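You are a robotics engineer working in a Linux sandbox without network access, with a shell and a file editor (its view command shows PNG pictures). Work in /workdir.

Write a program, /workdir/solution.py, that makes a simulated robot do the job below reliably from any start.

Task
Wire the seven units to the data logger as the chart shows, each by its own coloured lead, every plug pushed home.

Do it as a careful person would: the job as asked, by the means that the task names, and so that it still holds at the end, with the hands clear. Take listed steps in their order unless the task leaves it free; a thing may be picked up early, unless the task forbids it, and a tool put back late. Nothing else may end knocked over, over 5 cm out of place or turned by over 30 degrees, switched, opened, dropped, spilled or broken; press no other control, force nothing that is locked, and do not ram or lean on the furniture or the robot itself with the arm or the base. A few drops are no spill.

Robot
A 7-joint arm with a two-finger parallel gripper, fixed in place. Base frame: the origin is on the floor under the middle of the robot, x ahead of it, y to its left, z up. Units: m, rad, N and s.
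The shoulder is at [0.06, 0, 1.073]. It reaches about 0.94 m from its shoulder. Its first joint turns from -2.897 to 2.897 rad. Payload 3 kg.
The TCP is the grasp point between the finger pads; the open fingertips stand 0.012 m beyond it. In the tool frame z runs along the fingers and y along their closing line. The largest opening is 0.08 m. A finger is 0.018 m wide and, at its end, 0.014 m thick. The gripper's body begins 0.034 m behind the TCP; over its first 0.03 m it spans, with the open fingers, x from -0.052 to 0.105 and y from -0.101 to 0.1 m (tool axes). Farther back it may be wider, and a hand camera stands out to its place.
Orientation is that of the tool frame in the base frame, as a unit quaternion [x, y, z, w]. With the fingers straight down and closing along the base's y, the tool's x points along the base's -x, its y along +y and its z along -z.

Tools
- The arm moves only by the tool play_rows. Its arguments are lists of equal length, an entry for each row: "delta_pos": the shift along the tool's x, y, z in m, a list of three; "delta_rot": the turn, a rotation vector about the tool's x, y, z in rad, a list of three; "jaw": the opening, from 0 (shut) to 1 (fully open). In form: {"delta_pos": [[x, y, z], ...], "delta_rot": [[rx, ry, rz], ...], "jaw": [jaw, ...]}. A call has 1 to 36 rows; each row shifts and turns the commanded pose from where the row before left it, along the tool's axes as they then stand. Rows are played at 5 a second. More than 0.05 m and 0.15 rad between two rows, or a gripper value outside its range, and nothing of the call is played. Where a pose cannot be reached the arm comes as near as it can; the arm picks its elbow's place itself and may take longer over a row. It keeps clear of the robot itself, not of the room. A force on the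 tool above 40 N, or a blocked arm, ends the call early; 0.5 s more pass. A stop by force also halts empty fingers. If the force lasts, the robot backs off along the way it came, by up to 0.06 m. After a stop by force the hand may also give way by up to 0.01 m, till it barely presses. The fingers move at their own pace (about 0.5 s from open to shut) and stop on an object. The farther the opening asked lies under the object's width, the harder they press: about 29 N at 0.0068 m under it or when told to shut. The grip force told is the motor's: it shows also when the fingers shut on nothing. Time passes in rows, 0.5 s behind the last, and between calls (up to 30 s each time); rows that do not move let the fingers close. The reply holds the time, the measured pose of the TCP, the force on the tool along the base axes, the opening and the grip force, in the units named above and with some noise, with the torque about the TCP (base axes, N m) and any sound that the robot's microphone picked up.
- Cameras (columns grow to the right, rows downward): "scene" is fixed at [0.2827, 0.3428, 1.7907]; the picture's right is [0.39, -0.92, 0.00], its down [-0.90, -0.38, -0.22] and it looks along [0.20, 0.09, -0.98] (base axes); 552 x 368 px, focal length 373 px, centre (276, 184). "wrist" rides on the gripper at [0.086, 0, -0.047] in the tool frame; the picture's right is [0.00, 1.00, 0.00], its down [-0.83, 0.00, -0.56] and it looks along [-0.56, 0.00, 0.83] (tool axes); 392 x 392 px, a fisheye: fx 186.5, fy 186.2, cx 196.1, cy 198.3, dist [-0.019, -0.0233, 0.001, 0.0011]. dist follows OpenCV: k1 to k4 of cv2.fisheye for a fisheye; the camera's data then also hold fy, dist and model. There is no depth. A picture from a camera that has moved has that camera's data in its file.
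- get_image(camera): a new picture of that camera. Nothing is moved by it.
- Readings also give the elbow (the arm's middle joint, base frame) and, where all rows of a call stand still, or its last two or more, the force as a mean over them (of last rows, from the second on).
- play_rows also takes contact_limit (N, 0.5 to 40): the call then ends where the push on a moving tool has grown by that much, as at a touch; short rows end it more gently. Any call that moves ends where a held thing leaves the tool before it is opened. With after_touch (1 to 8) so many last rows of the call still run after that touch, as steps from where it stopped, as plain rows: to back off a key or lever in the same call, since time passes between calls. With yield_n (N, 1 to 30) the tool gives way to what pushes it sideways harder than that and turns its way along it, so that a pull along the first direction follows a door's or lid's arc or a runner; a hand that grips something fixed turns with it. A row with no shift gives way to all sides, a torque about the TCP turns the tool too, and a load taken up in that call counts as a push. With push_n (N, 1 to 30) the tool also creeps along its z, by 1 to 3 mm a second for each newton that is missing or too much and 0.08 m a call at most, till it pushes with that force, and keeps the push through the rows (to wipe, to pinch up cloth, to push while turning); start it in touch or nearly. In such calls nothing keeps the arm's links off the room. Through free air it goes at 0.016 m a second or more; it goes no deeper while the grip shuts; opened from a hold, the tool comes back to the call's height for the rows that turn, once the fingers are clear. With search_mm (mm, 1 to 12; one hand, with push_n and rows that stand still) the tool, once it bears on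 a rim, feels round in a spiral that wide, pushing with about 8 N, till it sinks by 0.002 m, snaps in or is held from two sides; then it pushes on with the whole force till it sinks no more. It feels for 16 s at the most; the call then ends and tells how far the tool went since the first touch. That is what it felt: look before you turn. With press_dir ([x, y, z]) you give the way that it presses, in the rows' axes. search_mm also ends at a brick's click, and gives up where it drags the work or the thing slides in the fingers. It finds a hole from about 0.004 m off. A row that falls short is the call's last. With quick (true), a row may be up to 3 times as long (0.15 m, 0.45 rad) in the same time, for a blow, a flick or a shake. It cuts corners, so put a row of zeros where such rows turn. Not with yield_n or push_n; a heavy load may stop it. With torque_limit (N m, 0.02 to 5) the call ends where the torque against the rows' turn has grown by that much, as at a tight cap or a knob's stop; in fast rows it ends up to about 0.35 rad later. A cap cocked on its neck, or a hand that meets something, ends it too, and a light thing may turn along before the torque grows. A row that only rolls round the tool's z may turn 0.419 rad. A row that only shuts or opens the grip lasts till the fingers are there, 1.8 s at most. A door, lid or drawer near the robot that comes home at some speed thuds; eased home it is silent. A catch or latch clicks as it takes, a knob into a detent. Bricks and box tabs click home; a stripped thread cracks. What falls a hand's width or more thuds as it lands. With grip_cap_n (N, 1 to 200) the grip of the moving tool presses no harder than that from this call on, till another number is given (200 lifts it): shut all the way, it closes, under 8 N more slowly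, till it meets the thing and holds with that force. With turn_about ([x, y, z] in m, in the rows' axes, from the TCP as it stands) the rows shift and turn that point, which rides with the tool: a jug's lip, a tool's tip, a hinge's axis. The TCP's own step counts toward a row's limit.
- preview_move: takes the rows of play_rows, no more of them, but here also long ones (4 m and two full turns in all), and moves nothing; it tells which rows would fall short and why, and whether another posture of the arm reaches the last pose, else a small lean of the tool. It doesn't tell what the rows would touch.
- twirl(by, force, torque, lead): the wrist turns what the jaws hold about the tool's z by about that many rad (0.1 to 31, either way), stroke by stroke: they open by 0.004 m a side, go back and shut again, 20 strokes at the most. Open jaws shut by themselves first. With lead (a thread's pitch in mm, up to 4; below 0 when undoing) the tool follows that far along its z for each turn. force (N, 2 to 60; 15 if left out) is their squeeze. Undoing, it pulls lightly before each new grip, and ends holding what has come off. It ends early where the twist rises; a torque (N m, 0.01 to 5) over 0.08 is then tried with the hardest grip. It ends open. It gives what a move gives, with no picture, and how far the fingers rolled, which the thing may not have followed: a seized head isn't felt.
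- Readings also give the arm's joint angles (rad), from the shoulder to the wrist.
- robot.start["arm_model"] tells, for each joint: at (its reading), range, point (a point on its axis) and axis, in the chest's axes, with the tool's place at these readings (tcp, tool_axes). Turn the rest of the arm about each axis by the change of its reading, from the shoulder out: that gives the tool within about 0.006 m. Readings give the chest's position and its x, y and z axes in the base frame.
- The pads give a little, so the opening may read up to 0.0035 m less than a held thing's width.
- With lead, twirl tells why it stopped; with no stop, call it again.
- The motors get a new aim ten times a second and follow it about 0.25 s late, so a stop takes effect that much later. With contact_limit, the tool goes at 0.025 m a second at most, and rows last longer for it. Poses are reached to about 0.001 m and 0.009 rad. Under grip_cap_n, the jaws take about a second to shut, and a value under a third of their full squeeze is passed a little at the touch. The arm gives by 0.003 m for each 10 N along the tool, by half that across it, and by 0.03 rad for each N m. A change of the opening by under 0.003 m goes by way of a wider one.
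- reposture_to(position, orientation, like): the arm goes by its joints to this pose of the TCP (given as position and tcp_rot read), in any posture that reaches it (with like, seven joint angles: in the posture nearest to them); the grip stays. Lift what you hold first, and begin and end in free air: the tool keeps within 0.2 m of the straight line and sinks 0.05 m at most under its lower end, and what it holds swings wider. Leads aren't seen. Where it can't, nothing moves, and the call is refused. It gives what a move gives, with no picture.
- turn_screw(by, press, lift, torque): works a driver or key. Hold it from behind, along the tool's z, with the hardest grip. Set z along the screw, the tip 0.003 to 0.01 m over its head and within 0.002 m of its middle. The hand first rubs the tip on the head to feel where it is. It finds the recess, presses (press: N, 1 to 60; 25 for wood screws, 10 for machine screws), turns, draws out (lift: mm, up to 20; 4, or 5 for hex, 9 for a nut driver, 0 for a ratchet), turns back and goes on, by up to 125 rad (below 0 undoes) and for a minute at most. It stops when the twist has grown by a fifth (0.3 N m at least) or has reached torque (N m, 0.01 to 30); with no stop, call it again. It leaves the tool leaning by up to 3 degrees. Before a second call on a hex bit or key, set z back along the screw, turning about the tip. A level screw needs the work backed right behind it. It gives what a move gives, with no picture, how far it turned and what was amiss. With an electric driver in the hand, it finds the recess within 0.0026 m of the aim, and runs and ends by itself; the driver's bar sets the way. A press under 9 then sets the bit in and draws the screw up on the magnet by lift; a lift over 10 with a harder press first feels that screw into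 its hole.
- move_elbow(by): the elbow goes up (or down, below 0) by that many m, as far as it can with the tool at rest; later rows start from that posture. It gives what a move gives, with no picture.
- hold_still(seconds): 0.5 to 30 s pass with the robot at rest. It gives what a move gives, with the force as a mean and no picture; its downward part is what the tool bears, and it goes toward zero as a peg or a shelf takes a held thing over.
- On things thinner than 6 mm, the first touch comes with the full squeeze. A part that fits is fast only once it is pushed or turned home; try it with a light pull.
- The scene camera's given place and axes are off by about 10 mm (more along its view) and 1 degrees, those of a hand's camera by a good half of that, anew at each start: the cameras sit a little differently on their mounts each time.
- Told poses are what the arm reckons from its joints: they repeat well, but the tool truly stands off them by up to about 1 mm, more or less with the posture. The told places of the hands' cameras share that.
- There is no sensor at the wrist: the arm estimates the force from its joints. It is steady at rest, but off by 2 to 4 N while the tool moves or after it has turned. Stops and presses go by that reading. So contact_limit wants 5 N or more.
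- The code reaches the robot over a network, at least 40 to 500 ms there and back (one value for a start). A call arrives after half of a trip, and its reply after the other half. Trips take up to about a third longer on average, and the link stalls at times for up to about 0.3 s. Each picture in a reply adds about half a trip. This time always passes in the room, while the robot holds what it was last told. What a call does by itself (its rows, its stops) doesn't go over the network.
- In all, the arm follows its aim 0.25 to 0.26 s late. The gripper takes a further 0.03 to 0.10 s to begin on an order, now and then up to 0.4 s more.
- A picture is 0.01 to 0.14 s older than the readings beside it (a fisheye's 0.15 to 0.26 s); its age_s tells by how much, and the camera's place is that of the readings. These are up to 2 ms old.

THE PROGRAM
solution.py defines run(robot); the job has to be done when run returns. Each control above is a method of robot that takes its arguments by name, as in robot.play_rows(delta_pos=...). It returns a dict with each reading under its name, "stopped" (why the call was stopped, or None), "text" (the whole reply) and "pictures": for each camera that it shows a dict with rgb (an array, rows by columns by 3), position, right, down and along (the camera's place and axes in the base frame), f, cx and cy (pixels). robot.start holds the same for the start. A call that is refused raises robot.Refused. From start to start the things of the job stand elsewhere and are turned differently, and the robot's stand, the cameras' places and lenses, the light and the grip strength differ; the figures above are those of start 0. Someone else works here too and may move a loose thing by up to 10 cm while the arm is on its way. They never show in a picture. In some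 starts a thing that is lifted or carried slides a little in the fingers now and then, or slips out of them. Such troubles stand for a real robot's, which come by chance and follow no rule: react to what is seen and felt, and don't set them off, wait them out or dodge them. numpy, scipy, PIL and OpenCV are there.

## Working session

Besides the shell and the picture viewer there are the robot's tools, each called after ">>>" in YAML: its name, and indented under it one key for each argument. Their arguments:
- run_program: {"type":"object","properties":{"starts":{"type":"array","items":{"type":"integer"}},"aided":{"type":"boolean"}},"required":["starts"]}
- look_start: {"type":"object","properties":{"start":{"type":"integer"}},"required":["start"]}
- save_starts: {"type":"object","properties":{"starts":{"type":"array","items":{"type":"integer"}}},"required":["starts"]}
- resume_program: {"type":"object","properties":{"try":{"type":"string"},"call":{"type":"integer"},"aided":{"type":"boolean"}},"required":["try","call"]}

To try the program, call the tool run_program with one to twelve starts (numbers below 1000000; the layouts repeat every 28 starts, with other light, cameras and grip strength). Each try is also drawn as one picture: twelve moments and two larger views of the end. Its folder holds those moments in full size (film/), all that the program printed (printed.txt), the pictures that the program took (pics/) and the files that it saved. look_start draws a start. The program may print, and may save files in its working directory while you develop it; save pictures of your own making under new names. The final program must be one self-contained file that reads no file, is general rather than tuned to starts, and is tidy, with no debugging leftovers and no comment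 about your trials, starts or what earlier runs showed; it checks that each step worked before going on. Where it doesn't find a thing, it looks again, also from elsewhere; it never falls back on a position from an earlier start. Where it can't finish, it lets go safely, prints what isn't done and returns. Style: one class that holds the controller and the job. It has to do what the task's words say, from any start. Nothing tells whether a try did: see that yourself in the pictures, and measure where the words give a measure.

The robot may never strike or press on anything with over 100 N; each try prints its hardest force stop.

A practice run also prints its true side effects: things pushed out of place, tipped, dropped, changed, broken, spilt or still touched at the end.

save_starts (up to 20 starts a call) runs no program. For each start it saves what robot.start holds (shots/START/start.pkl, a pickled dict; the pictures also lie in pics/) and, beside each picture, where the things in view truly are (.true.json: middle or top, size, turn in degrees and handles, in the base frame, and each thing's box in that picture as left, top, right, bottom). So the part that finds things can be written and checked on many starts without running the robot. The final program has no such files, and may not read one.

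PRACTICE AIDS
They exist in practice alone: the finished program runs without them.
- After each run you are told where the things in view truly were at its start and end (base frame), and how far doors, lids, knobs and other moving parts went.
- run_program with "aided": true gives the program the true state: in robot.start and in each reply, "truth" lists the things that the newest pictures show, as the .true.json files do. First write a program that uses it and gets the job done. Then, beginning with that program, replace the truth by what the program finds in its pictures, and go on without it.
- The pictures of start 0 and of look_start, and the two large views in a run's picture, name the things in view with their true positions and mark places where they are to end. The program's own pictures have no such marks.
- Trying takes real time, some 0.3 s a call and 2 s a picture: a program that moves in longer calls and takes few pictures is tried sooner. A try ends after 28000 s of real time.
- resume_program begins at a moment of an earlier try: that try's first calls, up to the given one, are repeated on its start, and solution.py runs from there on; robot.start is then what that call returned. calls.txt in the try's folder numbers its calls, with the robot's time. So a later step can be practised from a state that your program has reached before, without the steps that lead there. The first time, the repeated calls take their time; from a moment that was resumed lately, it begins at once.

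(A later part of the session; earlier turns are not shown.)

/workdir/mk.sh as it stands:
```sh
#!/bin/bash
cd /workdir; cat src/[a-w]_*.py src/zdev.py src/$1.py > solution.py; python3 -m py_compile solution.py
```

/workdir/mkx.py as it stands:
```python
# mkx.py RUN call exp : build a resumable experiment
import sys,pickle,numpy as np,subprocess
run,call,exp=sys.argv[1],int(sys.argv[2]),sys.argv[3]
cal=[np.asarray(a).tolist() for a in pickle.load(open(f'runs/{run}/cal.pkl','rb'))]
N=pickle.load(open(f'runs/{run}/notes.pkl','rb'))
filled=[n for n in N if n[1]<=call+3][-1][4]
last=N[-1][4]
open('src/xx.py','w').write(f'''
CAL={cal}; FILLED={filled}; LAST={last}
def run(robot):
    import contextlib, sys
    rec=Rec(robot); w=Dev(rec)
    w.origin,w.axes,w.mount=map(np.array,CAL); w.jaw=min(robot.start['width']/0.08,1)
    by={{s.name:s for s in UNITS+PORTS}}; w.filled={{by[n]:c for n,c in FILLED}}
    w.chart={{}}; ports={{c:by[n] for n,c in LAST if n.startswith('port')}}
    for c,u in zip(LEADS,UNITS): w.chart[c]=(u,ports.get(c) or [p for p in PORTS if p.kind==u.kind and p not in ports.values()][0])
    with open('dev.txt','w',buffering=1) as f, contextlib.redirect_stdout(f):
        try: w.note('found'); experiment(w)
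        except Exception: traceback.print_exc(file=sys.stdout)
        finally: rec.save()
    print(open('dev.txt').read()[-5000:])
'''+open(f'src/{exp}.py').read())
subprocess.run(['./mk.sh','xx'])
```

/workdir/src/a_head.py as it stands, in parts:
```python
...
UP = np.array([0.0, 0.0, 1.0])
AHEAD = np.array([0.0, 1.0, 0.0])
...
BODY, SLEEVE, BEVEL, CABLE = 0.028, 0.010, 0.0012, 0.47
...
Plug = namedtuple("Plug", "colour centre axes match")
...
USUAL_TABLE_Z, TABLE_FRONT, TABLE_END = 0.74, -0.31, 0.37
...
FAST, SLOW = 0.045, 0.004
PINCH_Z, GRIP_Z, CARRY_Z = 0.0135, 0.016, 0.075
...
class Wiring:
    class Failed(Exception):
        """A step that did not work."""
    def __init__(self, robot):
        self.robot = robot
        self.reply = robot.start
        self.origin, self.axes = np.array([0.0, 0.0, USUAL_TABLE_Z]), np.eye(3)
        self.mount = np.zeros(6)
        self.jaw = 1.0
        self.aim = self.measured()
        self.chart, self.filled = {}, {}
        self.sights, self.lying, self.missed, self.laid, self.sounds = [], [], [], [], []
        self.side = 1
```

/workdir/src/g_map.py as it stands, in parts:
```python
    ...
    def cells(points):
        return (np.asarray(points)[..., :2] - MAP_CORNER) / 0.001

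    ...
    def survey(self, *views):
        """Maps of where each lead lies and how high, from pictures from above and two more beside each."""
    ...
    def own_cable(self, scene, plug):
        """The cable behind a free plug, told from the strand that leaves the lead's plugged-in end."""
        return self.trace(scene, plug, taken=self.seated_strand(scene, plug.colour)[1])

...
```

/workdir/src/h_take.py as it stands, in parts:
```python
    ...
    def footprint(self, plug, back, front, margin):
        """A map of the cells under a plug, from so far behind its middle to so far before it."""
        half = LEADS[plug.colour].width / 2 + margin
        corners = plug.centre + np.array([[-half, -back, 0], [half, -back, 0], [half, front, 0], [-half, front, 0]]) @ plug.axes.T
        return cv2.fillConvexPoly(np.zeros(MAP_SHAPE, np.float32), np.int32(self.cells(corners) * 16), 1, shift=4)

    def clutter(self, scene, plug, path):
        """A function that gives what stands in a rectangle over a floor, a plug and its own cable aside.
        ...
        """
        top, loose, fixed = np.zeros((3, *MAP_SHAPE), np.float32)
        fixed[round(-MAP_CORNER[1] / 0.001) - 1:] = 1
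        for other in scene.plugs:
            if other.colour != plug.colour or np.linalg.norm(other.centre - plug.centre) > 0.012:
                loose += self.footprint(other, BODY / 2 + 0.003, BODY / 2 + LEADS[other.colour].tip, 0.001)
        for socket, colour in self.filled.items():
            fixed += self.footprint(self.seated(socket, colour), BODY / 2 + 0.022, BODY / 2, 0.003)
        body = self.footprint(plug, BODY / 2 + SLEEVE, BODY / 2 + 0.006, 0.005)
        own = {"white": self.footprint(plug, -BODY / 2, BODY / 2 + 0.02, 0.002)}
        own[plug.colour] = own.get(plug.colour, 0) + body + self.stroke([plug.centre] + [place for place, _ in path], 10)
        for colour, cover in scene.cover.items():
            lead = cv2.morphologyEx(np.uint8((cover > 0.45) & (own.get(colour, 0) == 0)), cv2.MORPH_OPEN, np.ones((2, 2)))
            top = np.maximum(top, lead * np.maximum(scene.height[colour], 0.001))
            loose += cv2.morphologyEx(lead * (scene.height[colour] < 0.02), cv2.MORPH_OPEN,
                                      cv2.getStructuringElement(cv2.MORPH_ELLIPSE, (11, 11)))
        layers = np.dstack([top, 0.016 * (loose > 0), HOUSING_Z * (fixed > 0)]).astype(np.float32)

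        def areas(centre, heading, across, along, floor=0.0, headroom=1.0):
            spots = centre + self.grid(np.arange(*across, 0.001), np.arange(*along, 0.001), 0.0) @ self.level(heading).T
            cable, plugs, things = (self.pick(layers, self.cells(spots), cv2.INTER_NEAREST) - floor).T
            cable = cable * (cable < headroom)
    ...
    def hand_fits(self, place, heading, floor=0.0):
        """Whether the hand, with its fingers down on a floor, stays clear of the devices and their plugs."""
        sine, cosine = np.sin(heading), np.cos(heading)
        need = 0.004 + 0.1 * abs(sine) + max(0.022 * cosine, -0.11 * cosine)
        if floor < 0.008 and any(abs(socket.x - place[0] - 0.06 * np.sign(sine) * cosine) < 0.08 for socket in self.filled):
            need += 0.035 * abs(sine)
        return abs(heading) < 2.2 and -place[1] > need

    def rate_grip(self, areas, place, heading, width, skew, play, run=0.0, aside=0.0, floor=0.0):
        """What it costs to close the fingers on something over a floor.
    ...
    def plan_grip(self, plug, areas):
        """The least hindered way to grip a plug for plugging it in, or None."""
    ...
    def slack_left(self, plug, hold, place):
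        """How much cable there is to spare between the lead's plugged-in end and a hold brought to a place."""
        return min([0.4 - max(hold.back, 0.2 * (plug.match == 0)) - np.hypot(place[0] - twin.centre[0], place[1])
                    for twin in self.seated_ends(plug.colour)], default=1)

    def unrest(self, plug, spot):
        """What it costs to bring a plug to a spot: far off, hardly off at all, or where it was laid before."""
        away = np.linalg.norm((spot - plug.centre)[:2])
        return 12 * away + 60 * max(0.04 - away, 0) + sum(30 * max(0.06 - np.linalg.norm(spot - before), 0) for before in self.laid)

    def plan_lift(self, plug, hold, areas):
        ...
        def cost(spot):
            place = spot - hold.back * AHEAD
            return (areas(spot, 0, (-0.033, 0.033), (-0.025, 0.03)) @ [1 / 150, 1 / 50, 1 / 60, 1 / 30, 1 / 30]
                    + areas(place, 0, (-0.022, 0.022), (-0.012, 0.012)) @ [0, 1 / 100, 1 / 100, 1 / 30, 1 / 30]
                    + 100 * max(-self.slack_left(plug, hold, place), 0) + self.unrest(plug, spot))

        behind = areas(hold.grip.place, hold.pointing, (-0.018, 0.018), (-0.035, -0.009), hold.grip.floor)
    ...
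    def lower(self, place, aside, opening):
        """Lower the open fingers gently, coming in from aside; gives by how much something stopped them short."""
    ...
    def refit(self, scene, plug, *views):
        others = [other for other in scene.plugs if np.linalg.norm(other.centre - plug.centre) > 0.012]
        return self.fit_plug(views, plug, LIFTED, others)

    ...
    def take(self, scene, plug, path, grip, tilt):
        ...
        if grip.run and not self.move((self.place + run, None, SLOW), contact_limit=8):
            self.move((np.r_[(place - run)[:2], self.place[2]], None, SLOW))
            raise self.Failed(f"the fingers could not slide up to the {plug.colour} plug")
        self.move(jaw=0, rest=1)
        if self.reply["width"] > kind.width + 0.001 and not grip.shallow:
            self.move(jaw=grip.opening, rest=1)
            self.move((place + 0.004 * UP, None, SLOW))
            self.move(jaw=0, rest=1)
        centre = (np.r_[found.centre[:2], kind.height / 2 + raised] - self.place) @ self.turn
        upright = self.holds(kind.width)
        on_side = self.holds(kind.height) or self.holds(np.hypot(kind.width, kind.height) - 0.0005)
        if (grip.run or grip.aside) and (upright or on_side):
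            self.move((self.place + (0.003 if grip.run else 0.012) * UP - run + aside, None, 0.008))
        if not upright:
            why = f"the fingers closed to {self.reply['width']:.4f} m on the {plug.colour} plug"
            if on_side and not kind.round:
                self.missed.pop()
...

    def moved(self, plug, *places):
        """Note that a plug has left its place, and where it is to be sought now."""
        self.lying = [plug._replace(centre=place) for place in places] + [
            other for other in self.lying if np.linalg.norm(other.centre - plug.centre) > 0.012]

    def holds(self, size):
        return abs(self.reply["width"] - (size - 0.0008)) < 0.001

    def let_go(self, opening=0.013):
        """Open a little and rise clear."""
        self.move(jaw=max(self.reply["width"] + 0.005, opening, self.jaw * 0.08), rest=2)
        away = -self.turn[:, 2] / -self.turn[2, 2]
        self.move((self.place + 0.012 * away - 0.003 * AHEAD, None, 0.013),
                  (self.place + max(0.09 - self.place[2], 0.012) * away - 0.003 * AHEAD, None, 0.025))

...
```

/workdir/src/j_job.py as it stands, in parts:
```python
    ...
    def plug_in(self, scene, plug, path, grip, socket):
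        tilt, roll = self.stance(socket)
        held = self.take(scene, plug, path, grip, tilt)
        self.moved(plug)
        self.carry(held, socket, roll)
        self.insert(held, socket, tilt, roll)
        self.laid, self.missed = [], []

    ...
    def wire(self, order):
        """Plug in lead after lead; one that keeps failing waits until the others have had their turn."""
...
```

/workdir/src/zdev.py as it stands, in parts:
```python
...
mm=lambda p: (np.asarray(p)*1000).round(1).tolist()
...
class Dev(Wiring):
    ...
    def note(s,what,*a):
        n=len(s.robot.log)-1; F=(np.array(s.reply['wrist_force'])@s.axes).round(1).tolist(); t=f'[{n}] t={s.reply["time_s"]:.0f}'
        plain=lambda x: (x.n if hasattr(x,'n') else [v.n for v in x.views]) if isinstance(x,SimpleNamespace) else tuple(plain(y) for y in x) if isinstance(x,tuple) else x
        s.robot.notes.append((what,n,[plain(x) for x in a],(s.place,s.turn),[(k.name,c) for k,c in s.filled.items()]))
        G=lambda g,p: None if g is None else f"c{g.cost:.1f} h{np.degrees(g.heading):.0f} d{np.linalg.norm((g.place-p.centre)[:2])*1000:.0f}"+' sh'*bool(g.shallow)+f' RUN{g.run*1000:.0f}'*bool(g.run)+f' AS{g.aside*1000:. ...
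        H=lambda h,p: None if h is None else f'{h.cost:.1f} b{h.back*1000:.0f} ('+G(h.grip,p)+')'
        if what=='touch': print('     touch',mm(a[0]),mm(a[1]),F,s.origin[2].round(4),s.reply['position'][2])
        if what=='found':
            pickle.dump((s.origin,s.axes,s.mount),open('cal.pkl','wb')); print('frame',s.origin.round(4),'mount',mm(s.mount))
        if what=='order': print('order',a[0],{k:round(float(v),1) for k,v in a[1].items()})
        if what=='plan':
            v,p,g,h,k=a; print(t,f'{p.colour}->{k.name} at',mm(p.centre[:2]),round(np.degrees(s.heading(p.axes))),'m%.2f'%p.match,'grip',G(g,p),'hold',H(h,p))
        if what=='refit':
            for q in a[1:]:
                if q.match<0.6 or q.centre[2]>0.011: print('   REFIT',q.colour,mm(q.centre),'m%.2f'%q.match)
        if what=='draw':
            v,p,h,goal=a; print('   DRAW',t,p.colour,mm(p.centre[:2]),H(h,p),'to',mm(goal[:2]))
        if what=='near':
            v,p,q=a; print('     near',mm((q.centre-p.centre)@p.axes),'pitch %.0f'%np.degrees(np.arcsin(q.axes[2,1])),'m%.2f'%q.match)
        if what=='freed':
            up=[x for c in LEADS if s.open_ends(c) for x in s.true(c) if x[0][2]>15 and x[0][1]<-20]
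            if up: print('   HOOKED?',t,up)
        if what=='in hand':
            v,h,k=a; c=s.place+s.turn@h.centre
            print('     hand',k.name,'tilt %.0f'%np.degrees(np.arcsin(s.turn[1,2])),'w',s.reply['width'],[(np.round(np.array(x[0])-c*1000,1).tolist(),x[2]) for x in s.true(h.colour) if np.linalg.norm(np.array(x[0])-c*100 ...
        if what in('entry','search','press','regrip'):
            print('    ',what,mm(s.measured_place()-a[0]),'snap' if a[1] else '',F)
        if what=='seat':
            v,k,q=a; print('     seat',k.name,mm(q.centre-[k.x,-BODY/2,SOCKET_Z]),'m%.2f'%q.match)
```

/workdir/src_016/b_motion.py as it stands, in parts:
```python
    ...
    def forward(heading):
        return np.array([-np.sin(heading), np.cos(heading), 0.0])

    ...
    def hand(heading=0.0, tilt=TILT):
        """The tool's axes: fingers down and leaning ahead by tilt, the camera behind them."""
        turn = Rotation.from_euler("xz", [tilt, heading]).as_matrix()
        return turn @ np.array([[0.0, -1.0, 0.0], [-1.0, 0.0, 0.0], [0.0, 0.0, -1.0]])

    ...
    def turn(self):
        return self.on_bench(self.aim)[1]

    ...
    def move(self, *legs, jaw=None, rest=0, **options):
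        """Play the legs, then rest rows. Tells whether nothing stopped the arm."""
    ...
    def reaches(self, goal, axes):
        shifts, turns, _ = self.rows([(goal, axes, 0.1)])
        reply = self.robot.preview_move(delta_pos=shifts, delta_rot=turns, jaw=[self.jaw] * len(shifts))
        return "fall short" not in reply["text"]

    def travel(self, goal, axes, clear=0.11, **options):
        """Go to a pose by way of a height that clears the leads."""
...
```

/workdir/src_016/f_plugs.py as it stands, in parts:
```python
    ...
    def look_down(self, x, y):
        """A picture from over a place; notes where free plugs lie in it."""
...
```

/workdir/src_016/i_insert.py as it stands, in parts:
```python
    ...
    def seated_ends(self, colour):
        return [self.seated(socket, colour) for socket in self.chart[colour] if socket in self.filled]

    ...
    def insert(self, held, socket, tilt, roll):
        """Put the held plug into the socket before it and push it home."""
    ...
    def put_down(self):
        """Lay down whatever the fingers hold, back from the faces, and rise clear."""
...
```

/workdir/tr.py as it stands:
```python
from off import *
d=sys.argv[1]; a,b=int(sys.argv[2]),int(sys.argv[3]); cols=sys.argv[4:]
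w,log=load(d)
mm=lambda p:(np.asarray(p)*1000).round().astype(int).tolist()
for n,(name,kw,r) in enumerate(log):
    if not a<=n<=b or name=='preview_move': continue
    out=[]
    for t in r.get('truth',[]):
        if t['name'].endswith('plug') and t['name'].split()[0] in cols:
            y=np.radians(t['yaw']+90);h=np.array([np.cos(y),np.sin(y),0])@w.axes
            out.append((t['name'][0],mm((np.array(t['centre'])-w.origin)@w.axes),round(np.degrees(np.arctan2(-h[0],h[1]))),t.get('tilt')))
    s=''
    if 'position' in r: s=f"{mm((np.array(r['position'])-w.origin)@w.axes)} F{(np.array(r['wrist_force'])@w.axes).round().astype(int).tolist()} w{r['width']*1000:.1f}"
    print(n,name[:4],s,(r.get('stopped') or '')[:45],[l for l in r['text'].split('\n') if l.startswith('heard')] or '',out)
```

View /workdir/v/a.png

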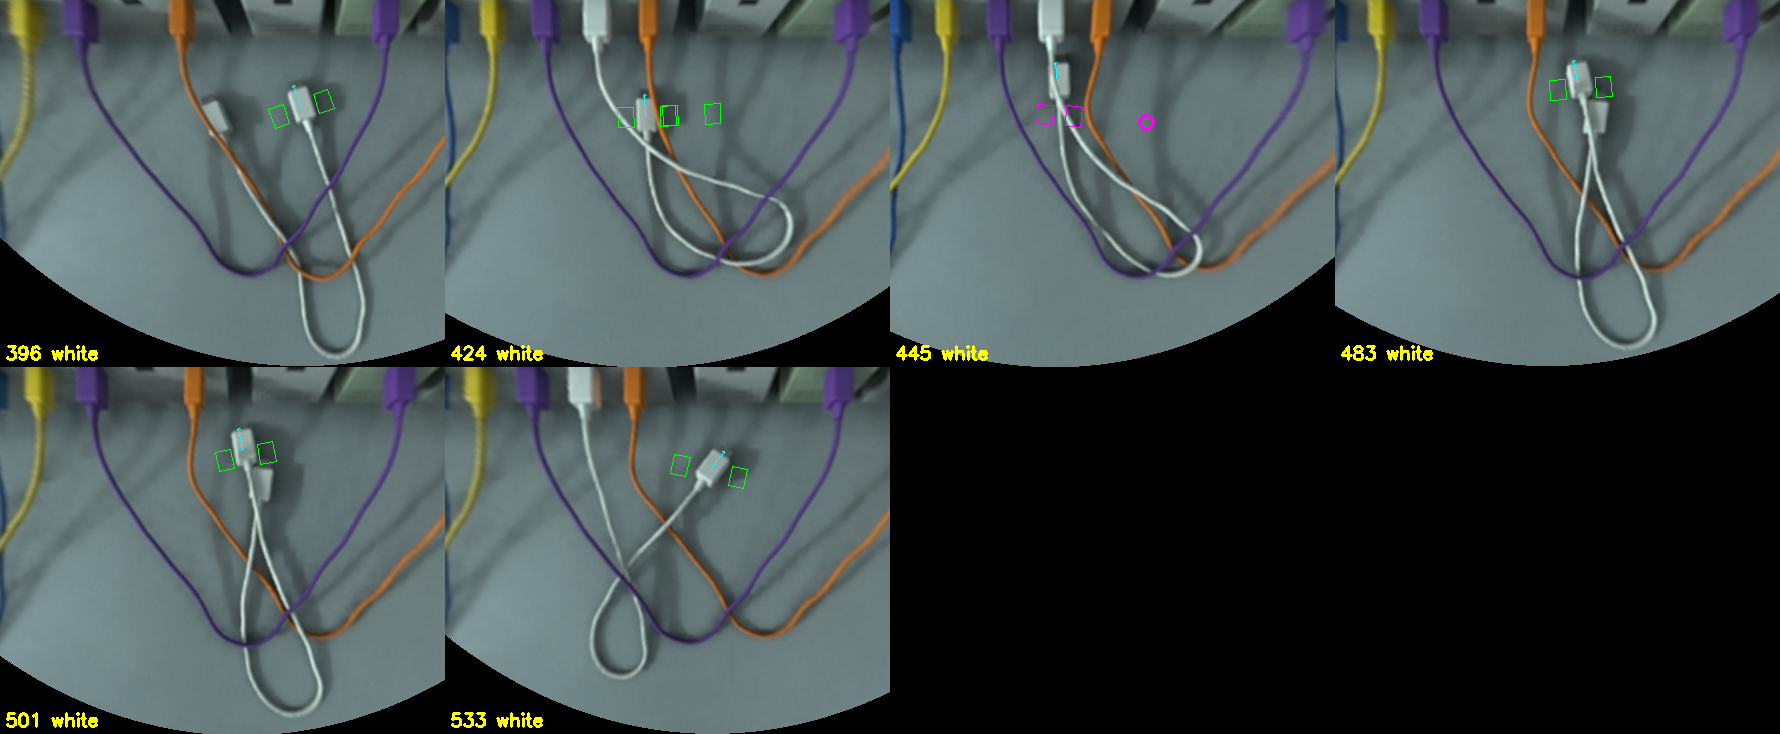

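```bash
cd /workdir && cp -r src src_018 && python3 - <<'E'
import re
p='src/h_take.py'; s=open(p).read()
old=s[s.index('        body = self.footprint(plug, BODY / 2 + SLEEVE'):s.index('            top = np.maximum(top, lead')]
new='''        own = self.footprint(plug, BODY / 2 + SLEEVE, BODY / 2 + 0.006, 0.005) * np.float32(plug.centre[2] + 0.018)
        for place, _ in path:
            cv2.circle(own, np.int32(self.cells(place)).tolist(), 5, place[2] + 0.014, -1)
        tip = self.footprint(plug, -BODY / 2, BODY / 2 + 0.02, 0.002) * (plug.centre[2] + 0.018)
        for colour, cover in scene.cover.items():
            ceiling = np.maximum(own * (colour == plug.colour), tip * (colour == "white"))
            lead = (cover > 0.45) & ((ceiling == 0) | (scene.height[colour] > ceiling))
            lead = cv2.morphologyEx(np.uint8(lead), cv2.MORPH_OPEN, np.ones((2, 2)))
'''
s=s.replace(old,new)
s=s.replace('''            place = spot - hold.back * AHEAD
            return (areas(spot''','''            place = spot - hold.back * AHEAD
            retreat = (hold.grip.place - place) @ self.forward(hold.pointing)
            return (areas(spot''')
s=s.replace('''                    + 100 * max(-self.slack_left(plug, hold, place), 0) + self.unrest(plug, spot))
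''','''                    + 100 * max(-self.slack_left(plug, hold, place), retreat - 0.06, 0) + self.unrest(plug, spot))
''')
old=s[s.index('        centre = (np.r_[found.centre[:2], kind.height / 2 + raised]'):s.index('    def moved(self')]
new='''        if self.askew(kind) and self.hand_fits(place + 0.045 * AHEAD, grip.heading):
            self.grip_rolled(kind, np.r_[place[:2], 0.01 + raised], grip.heading)
        centre = (np.r_[found.centre[:2], kind.height / 2 + raised] - self.place) @ self.turn
        upright, askew = self.holds(kind.width), self.askew(kind)
        if (grip.run or grip.aside) and (upright or askew):
            self.move((self.place + (0.003 if grip.run else 0.012) * UP - run + aside, None, 0.008))
        if not upright:
            why = f"the fingers closed to {self.reply['width']:.4f} m on the {plug.colour} plug"
            if askew:
                self.missed.pop()
                self.upsets += 1
                kink = self.plan_unkink(scene, plug, path) if self.upsets % 3 == 1 else None
                self.unkink(kink) if kink else self.turn_over(plug, grip.heading)
            raise self.Failed(why)
        self.missed.pop()
        axes = Rotation.from_euler("xz", [-dip, grip.heading]).as_matrix()
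        return Plug(plug.colour, centre * [1, 0, 1], self.turn.T @ axes, 1)

    def askew(self, kind):
        """Whether the fingers hold an angular plug across its narrow side or across its edges."""
        across_edges = kind.width + 0.001 < self.reply["width"] < np.hypot(kind.width, kind.height)
        return not kind.round and (self.holds(kind.height) or across_edges)

    def grip_rolled(self, kind, centre, heading):
        """Close on a plug that rests on an edge with the hand rolled to either side, and set it flat."""
        place, axes, square = self.place, self.turn, self.hand(heading, 0.1)
        self.move(jaw=0.023, rest=1)
        for roll in (0.35, -0.35):
            rolled = Rotation.from_rotvec(roll * self.forward(heading)).as_matrix() @ square
            self.move((centre - 0.013 * rolled[:, 2], rolled, SLOW), contact_limit=8)
            self.move(jaw=0, rest=1)
            self.note("rolled", roll)
            if self.holds(kind.width):
                self.move((centre + (0.0035 + kind.height / 2) * UP, square, SLOW), contact_limit=8)
                self.move(jaw=kind.width + 0.002, rest=1)
                break
            self.move(jaw=0.023, rest=1)
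        self.move((place, axes, SLOW), contact_limit=8)
        self.move(jaw=0, rest=1)

    def plan_unkink(self, scene, plug, path):
        """A grip on the sharpest bend in a plug's cable that the fingers can get at, or None."""
        areas, best = self.clutter(scene, plug, path), (0.55, None)
        for (before, first), (middle, _), (after, last) in zip(path[:40], path[3:], path[6:]):
            place, heading = (before + 2 * middle + after) / 4, ((first + last + np.pi) / 2) % np.pi - np.pi / 2
            if abs(last - first) > best[0] and self.hand_fits(place, heading) and place[1] > TABLE_FRONT:
                grip = self.rate_grip(areas, place, heading, 0.014, 0, 0.004, floor=max(place[2] - 0.01, 0))
                best = (abs(last - first), grip) if grip.cost < 3 else best
        return best[1]

    def unkink(self, grip):
        """Let go of a plug, and squeeze straight the bend in its cable that keeps it from lying flat."""
        self.note("unkink", grip)
        self.let_go(0.023)
        self.travel(np.r_[grip.place[:2], 0.08], self.hand(grip.heading, 0.05))
        if self.lower(np.r_[grip.place[:2], grip.floor + PINCH_Z], np.zeros(3), grip.opening) < 0.004:
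            self.move(jaw=0, rest=2)
        self.let_go(grip.opening)

    def turn_over(self, plug, heading):
        """Tip a plug that stands on its narrow side on to its broad side."""
        here, square = self.place, self.hand(heading, 0.1)
        spot = np.r_[here[0], min(here[1], -0.11 - 0.05 * abs(np.sin(heading))), CARRY_Z]
        for side in (1, -1) if self.upsets % 2 else (-1, 1):
            axes = Rotation.from_rotvec(0.85 * side * self.forward(heading)).as_matrix() @ square
            if self.reaches(spot, axes):
                break
        self.move((here + 0.025 * UP, None, 0.012), (spot, square, 0.02), (spot, axes, 0.02))
        self.move(jaw=0.04, rest=3)
        self.move((spot + 0.04 * UP, axes, 0.02), (spot + 0.04 * UP, square, 0.02))
        self.moved(plug, spot)

'''
s=s.replace(old,new); open(p,'w').write(s)
p='src/a_head.py'; s=open(p).read(); s=s.replace('self.side = 1','self.upsets = 0'); open(p,'w').write(s)
p='src/j_job.py'; s=open(p).read()
s=s.replace('''        self.insert(held, socket, tilt, roll)
        self.laid, self.missed = [], []''','''        self.insert(held, socket, tilt, roll)
        self.laid, self.missed, self.upsets = [], [], 0'''); open(p,'w').write(s)
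p='src/zdev.py'; s=open(p).read()
s=s.replace("        if what=='freed':","        if what=='rolled': print('   ROLLED',t,a[0],s.reply['width'])\n        if what=='unkink': print('   UNKINK',t,mm(a[0].place),'c%.1f'%a[0].cost)\n        if what=='freed':"); open(p,'w').write(s)
E
cat > src/y1.py <<'E'
def experiment(w):
    w.look_down(-0.3,-0.15); w.wire(['blue']); print('FILLED',len(w.filled))
E
python3 mkx.py 018_start40 405 y1
```

```text
(no output)
```

>>> resume_program:
  try: "018_start40"
  call: 405
  aided: true

```text
start 40: the program ran to its end; ended at 659 s after 71 calls; force stops 0; side effects: none; picture: runs/026_start40/film.png
truly, at the start (base frame, m): red lead middle [0.41, 0.437, 0.743]; red plug middle [0.455, 0.568, 0.746], turned -29.0 degrees; red plug middle [0.497, 0.544, 0.746], turned -29.0 degrees; green lead middle [0.357, 0.507, 0.743]; green plug middle [0.353, 0.642, 0.746], turned -8.0 degrees; green plug middle [0.401, 0.635, 0.746], turned -8.0 degrees; yellow lead middle [0.512, 0.281, 0.743]; yellow plug middle [0.586, 0.397, 0.746], turned -43.0 degrees; yellow plug middle [0.621, 0.364, 0.746], turned -43.0 degrees; blue lead middle [0.478, 0.368, 0.743]; blue plug middle [0.521, 0.498, 0.747], turned -28.0 degrees; blue plug middle [0.563, 0.476, 0.747], turned -28.0 degrees; white lead middle [0.579, 0.172, 0.743]; white plug middle [0.715, 0.166, 0.746], turned -79.0 degrees; white plug middle [0.707, 0.213, 0.746], turned -78.0 degrees; purple lead middle [0.583, 0.226, 0.744]
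truly, at the end (base frame, m): red lead middle [0.447, 0.5, 0.764]; red plug middle [0.391, 0.695, 0.78], turned -44.0 degrees; red plug middle [0.629, 0.457, 0.78], turned -45.0 degrees; green lead middle [0.449, 0.467, 0.757]; green plug middle [0.442, 0.64, 0.78], turned -44.0 degrees; green plug middle [0.6, 0.482, 0.78], turned -45.0 degrees; yellow lead middle [0.506, 0.414, 0.761]; yellow plug middle [0.497, 0.589, 0.78], turned -45.0 degrees; yellow plug middle [0.683, 0.403, 0.78], turned -45.0 degrees; blue lead middle [0.518, 0.417, 0.756]; blue plug middle [0.549, 0.536, 0.779], turned -45.0 degrees; blue plug middle [0.655, 0.43, 0.78], turned -45.0 degrees; white lead middle [0.677, 0.222, 0.759]; white plug middle [0.814, 0.269, 0.78], turned -45.0 degrees; white plug middle [0.735, 0.348, 0.78], turned -45.0 degrees; purple lead middle [0.703, 0.21, 0.759]
frame [0.6901 0.4109 0.7399] mount [2.5, -5.7, -0.9, -5.7, -3.2, -3.8]
[12] t=577 blue->port 3 at [-328.4, -200.2] 51 m0.88 grip c0.0 h51 d3 hold 0.5 b3 (c0.3 h51 d3 fl2)
[12] t=577 blue->port 3 at [-181.6, -27.9] -16 m0.82 grip c0.5 h1 d3 hold None
     near [-0.5, 1.2, -1.0] pitch 2 m0.87
     hand port 3 tilt 14 w 0.0151 [([0.4, 2.2, 0.1], 90)]
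     entry [0.1, -4.1, 0.2]  [-1.3, -2.1, -0.8]
     press [0.0, 0.9, 0.1] snap [-3.1, -20.2, 3.4]
[38] t=616 blue->CAMERA at [-328.2, -186.5] 56 m0.90 grip c0.0 h56 d2 hold None
     near [0.1, 1.1, -2.1] pitch 1 m0.90
     hand CAMERA tilt 14 w 0.0152 [([-0.7, 1.6, -1.9], 94)]
     entry [0.1, -4.2, -1.1]  [1.3, -0.4, -1.2]
     press [-0.3, 1.6, -0.5] snap [1.7, -17.1, 4.4]
     seat FORCE [0.1, 1.1, -0.7] m0.96
     seat BEACON [-0.5, 0.8, -0.8] m0.92
     seat BUMPER [-0.2, 1.1, 0.1] m0.96
     seat CAMERA [0.1, 0.4, -1.9] m0.93
     seat port 1 [-0.9, 0.6, -1.1] m0.93
     seat port 2 [-0.9, 0.4, -0.6] m0.95
     seat port 4 [-0.0, 0.8, -0.8] m0.96
     seat port 3 [-0.4, 1.0, -1.7] m0.96
     seat port 5 [-0.3, 0.6, -1.5] m0.95
     seat port 6 [-0.6, -1.4, -0.8] m0.98
     seat port 7 [0.2, 0.6, -0.6] m0.96
     seat TRACKER [0.3, 0.6, -1.4] m0.93
     seat SONAR [-0.9, -1.1, 0.0] m0.94
     seat 12 V [0.2, 0.4, -0.1] m0.91
FILLED 14
```

```bash
cd /workdir && grep -n "def " src/h_take.py | sed -n 1,60p && cat > src/y1.py <<'E'
def experiment(w):
    w.filled[w.chart['blue'][1]]='blue'
    w.seated_ends=lambda colour: [] if colour=='blue' else Wiring.seated_ends(w,colour)
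    view=w.look_down(-0.33,-0.2); scene=w.survey(view)
    plug=min([w.refit(scene,p,*scene.views) for p in scene.plugs if p.colour=='blue'],key=lambda p:p.centre[0])
    path=w.own_cable(scene,plug); grip=w.plan_grip(plug,w.clutter(scene,plug,path))
    k=w.plan_unkink(scene,plug,path); print('kink',k)
    try: w.plug_in(scene,plug,path,grip,w.chart['blue'][0])
    except w.Failed as why: print(why); w.put_down()
    print('FILLED',len(w.filled))
E
python3 mkx.py 018_start40 405 y1
```

```text
3:    def footprint(self, plug, back, front, margin):
9:    def clutter(self, scene, plug, path):
34:        def areas(centre, heading, across, along, floor=0.0, headroom=1.0):
43:    def hand_fits(self, place, heading, floor=0.0):
51:    def rate_grip(self, areas, place, heading, width, skew, play, run=0.0, aside=0.0, floor=0.0):
73:    def plan_grip(self, plug, areas):
89:    def holds_on(self, plug, path, areas):
111:    def slack_left(self, plug, hold, place):
116:    def unrest(self, plug, spot):
121:    def plan_lift(self, plug, hold, areas):
123:        def cost(spot):
136:    def plan_drag(self, plug, hold, areas):
153:    def plan_draw(self, plug, path, areas):
166:    def lower(self, place, aside, opening):
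176:    def refit(self, scene, plug, *views):
180:    def look_again(self, scene, plug, grip, tilt):
191:    def stoop(plug, path):
200:    def take(self, scene, plug, path, grip, tilt):
236:    def askew(self, kind):
241:    def grip_rolled(self, kind, centre, heading):
258:    def plan_unkink(self, scene, plug, path):
268:    def unkink(self, grip):
277:    def turn_over(self, plug, heading):
290:    def moved(self, plug, *places):
295:    def holds(self, size):
298:    def let_go(self, opening=0.013):
305:    def cable_offset(self, colour, grip):
315:    def pinch(self, scene, plug, hold):
333:    def lift(self, plug, hold, goal):
351:    def drag(self, plug, hold, goal):
358:    def draw_out(self, scene, plug, hold, goal):
```

>>> resume_program:
  try: "018_start40"
  call: 405
  aided: true

```text
start 40: the program ran to its end; ended at 604 s after 30 calls; force stops 0; side effects: none; picture: runs/027_start40/film.png
truly, at the start (base frame, m): red lead middle [0.41, 0.437, 0.743]; red plug middle [0.455, 0.568, 0.746], turned -29.0 degrees; red plug middle [0.497, 0.544, 0.746], turned -29.0 degrees; green lead middle [0.357, 0.507, 0.743]; green plug middle [0.353, 0.642, 0.746], turned -8.0 degrees; green plug middle [0.401, 0.635, 0.746], turned -8.0 degrees; yellow lead middle [0.512, 0.281, 0.743]; yellow plug middle [0.586, 0.397, 0.746], turned -43.0 degrees; yellow plug middle [0.621, 0.364, 0.746], turned -43.0 degrees; blue lead middle [0.478, 0.368, 0.743]; blue plug middle [0.521, 0.498, 0.747], turned -28.0 degrees; blue plug middle [0.563, 0.476, 0.747], turned -28.0 degrees; white lead middle [0.579, 0.172, 0.743]; white plug middle [0.715, 0.166, 0.746], turned -79.0 degrees; white plug middle [0.707, 0.213, 0.746], turned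 -78.0 degrees; purple lead middle [0.583, 0.226, 0.744]
truly, at the end (base frame, m): red lead middle [0.443, 0.502, 0.764]; red plug middle [0.391, 0.695, 0.78], turned -44.0 degrees; red plug middle [0.629, 0.457, 0.78], turned -46.0 degrees; green lead middle [0.437, 0.477, 0.757]; green plug middle [0.442, 0.64, 0.78], turned -44.0 degrees; green plug middle [0.6, 0.482, 0.78], turned -45.0 degrees; yellow lead middle [0.496, 0.429, 0.761]; yellow plug middle [0.497, 0.589, 0.78], turned -45.0 degrees; yellow plug middle [0.683, 0.403, 0.78], turned -45.0 degrees; blue lead middle [0.434, 0.426, 0.745]; blue plug middle [0.299, 0.489, 0.75], turned 34.0 degrees; blue plug middle [0.545, 0.521, 0.747], turned -61.0 degrees; white lead middle [0.677, 0.222, 0.759]; white plug middle [0.814, 0.269, 0.78], turned -45.0 degrees; white plug middle [0.735, 0.348, 0.78], turned -45.0 degrees; purple lead middle [0.703, 0.21, 0.759]
frame [0.6901 0.4109 0.7399] mount [2.5, -5.7, -0.9, -5.7, -3.2, -3.8]
kink Grip(cost=np.float64(0.0), place=array([-0.29610884, -0.21985456,  0.01075893]), heading=np.float64(-1.5384460532752047), width=0.014, opening=np.float64(0.022), shallow=np.False_, run=0.0, aside=0.0, floor=np.float64(0.000758928721770644))
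     near [0.5, -0.3, 1.5] pitch 5 m0.84
   ROLLED [22] t=593 0.35 0.0
   ROLLED [25] t=597 -0.35 0.0
the fingers closed to 0.0000 m on the blue plug
FILLED 13
```

```bash
cd /workdir && python3 tr.py runs/027_start40 10 30 blue | cut -c1-150; python3 tr.py runs/025_start40 1 22 blue | cut -c1-120
```

```text
11 play [-326, -202, 80] F[0, 2, -2] w59.8   [('b', [-329, -197, 10], 49, 90), ('b', [-180, -25, 7], -16, 90)]
12 get_    [('b', [-329, -197, 10], 49, 90), ('b', [-180, -25, 7], -16, 90)]
13 play [-325, -203, 72] F[-2, 1, 0] w25.9   [('b', [-329, -197, 10], 49, 90), ('b', [-180, -25, 7], -16, 90)]
14 play [-326, -202, 33] F[-2, 2, -1] w25.9   [('b', [-329, -197, 10], 49, 90), ('b', [-180, -25, 7], -16, 90)]
15 play [-326, -202, 17] F[1, -1, 1] w25.9   [('b', [-329, -197, 10], 49, 90), ('b', [-180, -25, 7], -16, 90)]
16 play [-326, -202, 17] F[0, -1, 1] w19.2   [('b', [-330, -199, 10], 52, 89), ('b', [-180, -25, 7], -16, 90)]
17 play [-326, -202, 17] F[0, 0, 1] w26.3   [('b', [-330, -199, 10], 52, 89), ('b', [-180, -25, 7], -16, 90)]
18 play [-326, -202, 21] F[1, 0, -1] w26.3   [('b', [-330, -199, 10], 52, 89), ('b', [-180, -25, 7], -16, 90)]
19 play [-326, -202, 21] F[2, 0, 0] w19.2   [('b', [-330, -199, 10], 52, 89), ('b', [-180, -25, 7], -16, 90)]
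20 play [-326, -202, 21] F[2, 0, 0] w23.2   [('b', [-330, -199, 10], 52, 89), ('b', [-180, -25, 7], -16, 90)]
21 play [-322, -199, 23] F[-2, 0, 0] w23.2   [('b', [-330, -198, 10], 53, 87), ('b', [-180, -25, 7], -16, 90)]
22 play [-321, -198, 25] F[2, 2, 5] w0.0   [('b', [-338, -206, 7], 63, 90), ('b', [-180, -25, 7], -16, 90)]
23 play [-321, -198, 26] F[-2, 1, 1] w23.0   [('b', [-343, -217, 9], 82, 90), ('b', [-180, -25, 7], -16, 90)]
24 play [-321, -200, 23] F[0, 0, 0] w23.0 stopped in row 3: the force on the tool chang  [('b', [-338, -215, 7], 78, 90), ('b', [-180, -25, 7], -16, 9
25 play [-321, -199, 26] F[1, -2, 6] w0.0   [('b', [-335, -211, 8], 70, 91), ('b', [-180, -25, 7], -16, 90)]
26 play [-321, -199, 26] F[0, -1, 0] w23.0   [('b', [-340, -221, 8], 85, 90), ('b', [-180, -25, 7], -16, 90)]
27 play [-322, -199, 24] F[0, 2, 0] w23.0 stopped in row 2: the force on the tool chang  [('b', [-338, -223, 7], 85, 90), ('b', [-180, -25, 7], -16, 9
28 play [-322, -198, 25] F[-1, 1, 0] w0.0   [('b', [-334, -218, 7], 77, 90), ('b', [-180, -25, 7], -16, 90)]
29 play [-322, -199, 24] F[1, 3, -1] w13.0   [('b', [-335, -225, 7], 85, 89), ('b', [-180, -25, 7], -16, 90)]
30 play [-306, -196, 90] F[1, 0, -2] w13.0   [('b', [-332, -221, 10], 79, 90), ('b', [-180, -25, 7], -16, 90)]
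1 play [-299, -127, 134] F[-1, -1, -1] w79.8   [('b', [-329, -197, 10], 49, 90), ('b', [-180, -25, 7], -16, 90)]
2 play [-331, -214, 57] F[-1, -1, 1] w22.7   [('b', [-329, -197, 10], 49, 90), ('b', [-180, -25, 7], -16, 90)]
3 play [-329, -204, 27] F[-1, -1, 0] w22.7   [('b', [-329, -197, 10], 49, 90), ('b', [-180, -25, 7], -16, 90)]
4 play [-328, -202, 20] F[0, 2, 2] w22.7 stopped in row 5: the force on the tool chang  [('b', [-329, -197, 10], 49, 90)
5 play [-329, -203, 21] F[1, 2, -1] w22.7   [('b', [-329, -197, 10], 49, 90), ('b', [-180, -25, 7], -16, 90)]
6 play [-329, -203, 21] F[1, 3, 0] w15.2   [('b', [-328, -196, 10], 49, 90), ('b', [-180, -25, 7], -16, 90)]
7 play [-329, -203, 21] F[1, 3, -1] w24.2   [('b', [-329, -197, 10], 50, 90), ('b', [-180, -25, 7], -16, 90)]
8 play [-334, -229, 90] F[1, 3, -2] w24.2   [('b', [-329, -197, 10], 50, 90), ('b', [-180, -25, 7], -16, 90)]
9 play [-313, -192, 56] F[1, 2, 0] w22.8   [('b', [-329, -197, 10], 50, 90), ('b', [-180, -25, 7], -16, 90)]
10 play [-323, -196, 27] F[-1, 4, -1] w22.8   [('b', [-329, -197, 10], 50, 90), ('b', [-180, -25, 7], -16, 90)]
11 play [-324, -197, 20] F[-1, -1, 1] w22.7 stopped in row 5: the force on the tool chang  [('b', [-329, -197, 10], 50, 
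12 play [-324, -197, 21] F[-2, -2, 0] w22.8   [('b', [-329, -197, 10], 50, 90), ('b', [-180, -25, 7], -16, 90)]
13 play [-324, -197, 21] F[-2, -2, -1] w19.7   [('b', [-330, -196, 10], 50, 90), ('b', [-180, -25, 7], -16, 90)]
14 play [-324, -197, 21] F[-1, 0, 0] w24.8   [('b', [-329, -197, 10], 50, 90), ('b', [-180, -25, 7], -16, 90)]
15 play [-302, -191, 90] F[0, 0, -1] w24.8   [('b', [-329, -197, 10], 50, 90), ('b', [-180, -25, 7], -16, 90)]
16 play [-335, -220, 58] F[-1, -2, 2] w23.4   [('b', [-329, -197, 10], 50, 90), ('b', [-180, -25, 7], -16, 90)]
17 play [-331, -207, 28] F[0, -1, 1] w23.4   [('b', [-329, -197, 10], 50, 90), ('b', [-180, -25, 7], -16, 90)]
18 play [-330, -205, 22] F[1, 0, 2] w23.4 stopped in row 5: the force on the tool chang  [('b', [-329, -197, 10], 50, 90
19 play [-330, -205, 24] F[1, -1, 0] w23.4   [('b', [-329, -197, 10], 50, 90), ('b', [-180, -25, 7], -16, 90)]
20 play [-330, -205, 24] F[0, -1, 0] w14.9   [('b', [-329, -197, 10], 50, 90), ('b', [-180, -25, 7], -16, 90)]
21 play [-330, -205, 24] F[0, -2, 0] w23.8   [('b', [-330, -196, 10], 50, 90), ('b', [-180, -25, 7], -16, 90)]
22 play [-340, -238, 90] F[0, 0, -2] w23.8   [('b', [-330, -196, 10], 50, 90), ('b', [-180, -25, 7], -16, 90)]
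```

```bash
cd /workdir && python3 - <<'E'
p='src/h_take.py'; s=open(p).read()
old=s[s.index("        for roll in (0.35, -0.35):"):s.index("    def plan_unkink")]
new='''        for roll in (0.3, -0.3):
            rolled = Rotation.from_rotvec(roll * self.forward(heading)).as_matrix() @ square
            self.move((centre - 0.013 * rolled[:, 2], rolled, SLOW))
            self.move((centre - 0.008 * rolled[:, 2], None, 0.001), contact_limit=6)
            self.move(jaw=0, rest=1)
            self.note("rolled", roll)
            if self.holds(kind.width):
                self.move((centre + (kind.height / 2 + 0.001) * UP, square, SLOW))
                self.move(jaw=kind.width + 0.002, rest=1)
                break
            self.move(jaw=0.023, rest=1)
        self.move((place, axes, SLOW))
        self.move(jaw=0, rest=1)

'''
s=s.replace(old,new); open(p,'w').write(s)
E
python3 mkx.py 018_start40 405 y1
```

```text
(no output)
```

>>> resume_program:
  try: "018_start40"
  call: 405
  aided: true

```text
start 40: the program ran to its end; ended at 608 s after 28 calls; force stops 0; side effects: none; picture: runs/028_start40/film.png
truly, at the start (base frame, m): red lead middle [0.41, 0.437, 0.743]; red plug middle [0.455, 0.568, 0.746], turned -29.0 degrees; red plug middle [0.497, 0.544, 0.746], turned -29.0 degrees; green lead middle [0.357, 0.507, 0.743]; green plug middle [0.353, 0.642, 0.746], turned -8.0 degrees; green plug middle [0.401, 0.635, 0.746], turned -8.0 degrees; yellow lead middle [0.512, 0.281, 0.743]; yellow plug middle [0.586, 0.397, 0.746], turned -43.0 degrees; yellow plug middle [0.621, 0.364, 0.746], turned -43.0 degrees; blue lead middle [0.478, 0.368, 0.743]; blue plug middle [0.521, 0.498, 0.747], turned -28.0 degrees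; blue plug middle [0.563, 0.476, 0.747], turned -28.0 degrees; white lead middle [0.579, 0.172, 0.743]; white plug middle [0.715, 0.166, 0.746], turned -79.0 degrees; white plug middle [0.707, 0.213, 0.746], turned -78.0 degrees; purple lead middle [0.583, 0.226, 0.744]
truly, at the end (base frame, m): red lead middle [0.441, 0.505, 0.762]; red plug middle [0.391, 0.695, 0.78], turned -45.0 degrees; red plug middle [0.629, 0.457, 0.78], turned -46.0 degrees; green lead middle [0.437, 0.476, 0.757]; green plug middle [0.442, 0.64, 0.78], turned -44.0 degrees; green plug middle [0.6, 0.482, 0.78], turned -45.0 degrees; yellow lead middle [0.506, 0.414, 0.761]; yellow plug middle [0.497, 0.589, 0.78], turned -45.0 degrees; yellow plug middle [0.683, 0.403, 0.78], turned -45.0 degrees; blue lead middle [0.504, 0.412, 0.748]; blue plug middle [0.55, 0.536, 0.78], turned -45.0 degrees; blue plug middle [0.543, 0.523, 0.747], turned -38.0 degrees; white lead middle [0.677, 0.222, 0.759]; white plug middle [0.814, 0.269, 0.78], turned -45.0 degrees; white plug middle [0.735, 0.348, 0.78], turned -45.0 degrees; purple lead middle [0.703, 0.21, 0.759]
frame [0.6901 0.4109 0.7399] mount [2.5, -5.7, -0.9, -5.7, -3.2, -3.8]
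kink Grip(cost=np.float64(0.0), place=array([-0.29616364, -0.21996803,  0.01080582]), heading=np.float64(-1.566318889912759), width=0.014, opening=np.float64(0.022), shallow=np.False_, run=0.0, aside=0.0, floor=np.float64(0.0008058226760476826))
     near [0.5, -0.3, 1.9] pitch 4 m0.84
     hand CAMERA tilt 14 w 0.0152 [([0.7, 3.0, -0.9], 95)]
     entry [-0.4, -8.5, -0.3]  [-1.3, 1.9, 0.0]
     press [-0.4, 0.4, 0.3] snap [0.7, -17.3, 4.9]
FILLED 14
```

```bash
cd /workdir; python3 tr.py runs/028_start40 15 45 blue | cut -c1-130
```

```text
15 play [-326, -202, 18] F[0, -1, 2] w25.9   [('b', [-329, -197, 10], 49, 90), ('b', [-180, -25, 7], -16, 90)]
16 play [-326, -202, 18] F[-1, -1, 1] w19.2   [('b', [-329, -199, 10], 52, 89), ('b', [-180, -25, 7], -16, 90)]
17 play [-326, -202, 18] F[0, -1, 1] w26.2   [('b', [-329, -199, 10], 52, 89), ('b', [-180, -25, 7], -16, 90)]
18 play [-326, -203, 22] F[1, -1, 0] w26.2   [('b', [-329, -199, 10], 52, 89), ('b', [-180, -25, 7], -16, 90)]
19 play [-326, -202, 22] F[2, -2, 1] w15.3   [('b', [-330, -198, 8], 51, 90), ('b', [-180, -25, 7], -16, 90)]
20 play [-187, -38, 52] F[0, 0, 1] w15.2   [('b', [-187, -31, 39], -1, 95), ('b', [-183, -25, 7], 7, 90)]
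21 get_    [('b', [-186, -32, 39], -1, 95), ('b', [-183, -25, 7], 7, 90)]
22 play [-188, -34, 52] F[1, -3, 0] w15.2   [('b', [-187, -28, 39], -1, 95), ('b', [-183, -25, 7], 7, 90)]
23 play [-188, -26, 52] F[-1, 2, 0] w15.0 stopped in row 12: the force on the tool chan  [('b', [-187, -20, 39], 0, 93), ('b', [-1
24 play [-188, -27, 52] F[-2, 4, -1] w15.0   [('b', [-188, -20, 39], 0, 93), ('b', [-183, -25, 7], 7, 90)]
25 play [-188, -17, 53] F[1, -17, 5] w15.0  ['heard: snap'] [('b', [-188, -10, 39], 0, 92), ('b', [-183, -25, 7], 7, 90)]
26 play [-188, -17, 53] F[0, -17, 5] w15.0   [('b', [-188, -10, 39], 0, 92), ('b', [-183, -25, 7], 7, 90)]
27 play [-188, -17, 52] F[2, 2, -1] w20.0   [('b', [-188, -10, 40], 0, 91), ('b', [-183, -25, 7], 7, 90)]
28 play [-188, -24, 91] F[0, 0, -3] w20.0   [('b', [-188, -10, 40], 0, 91), ('b', [-183, -25, 7], 7, 90)]
```

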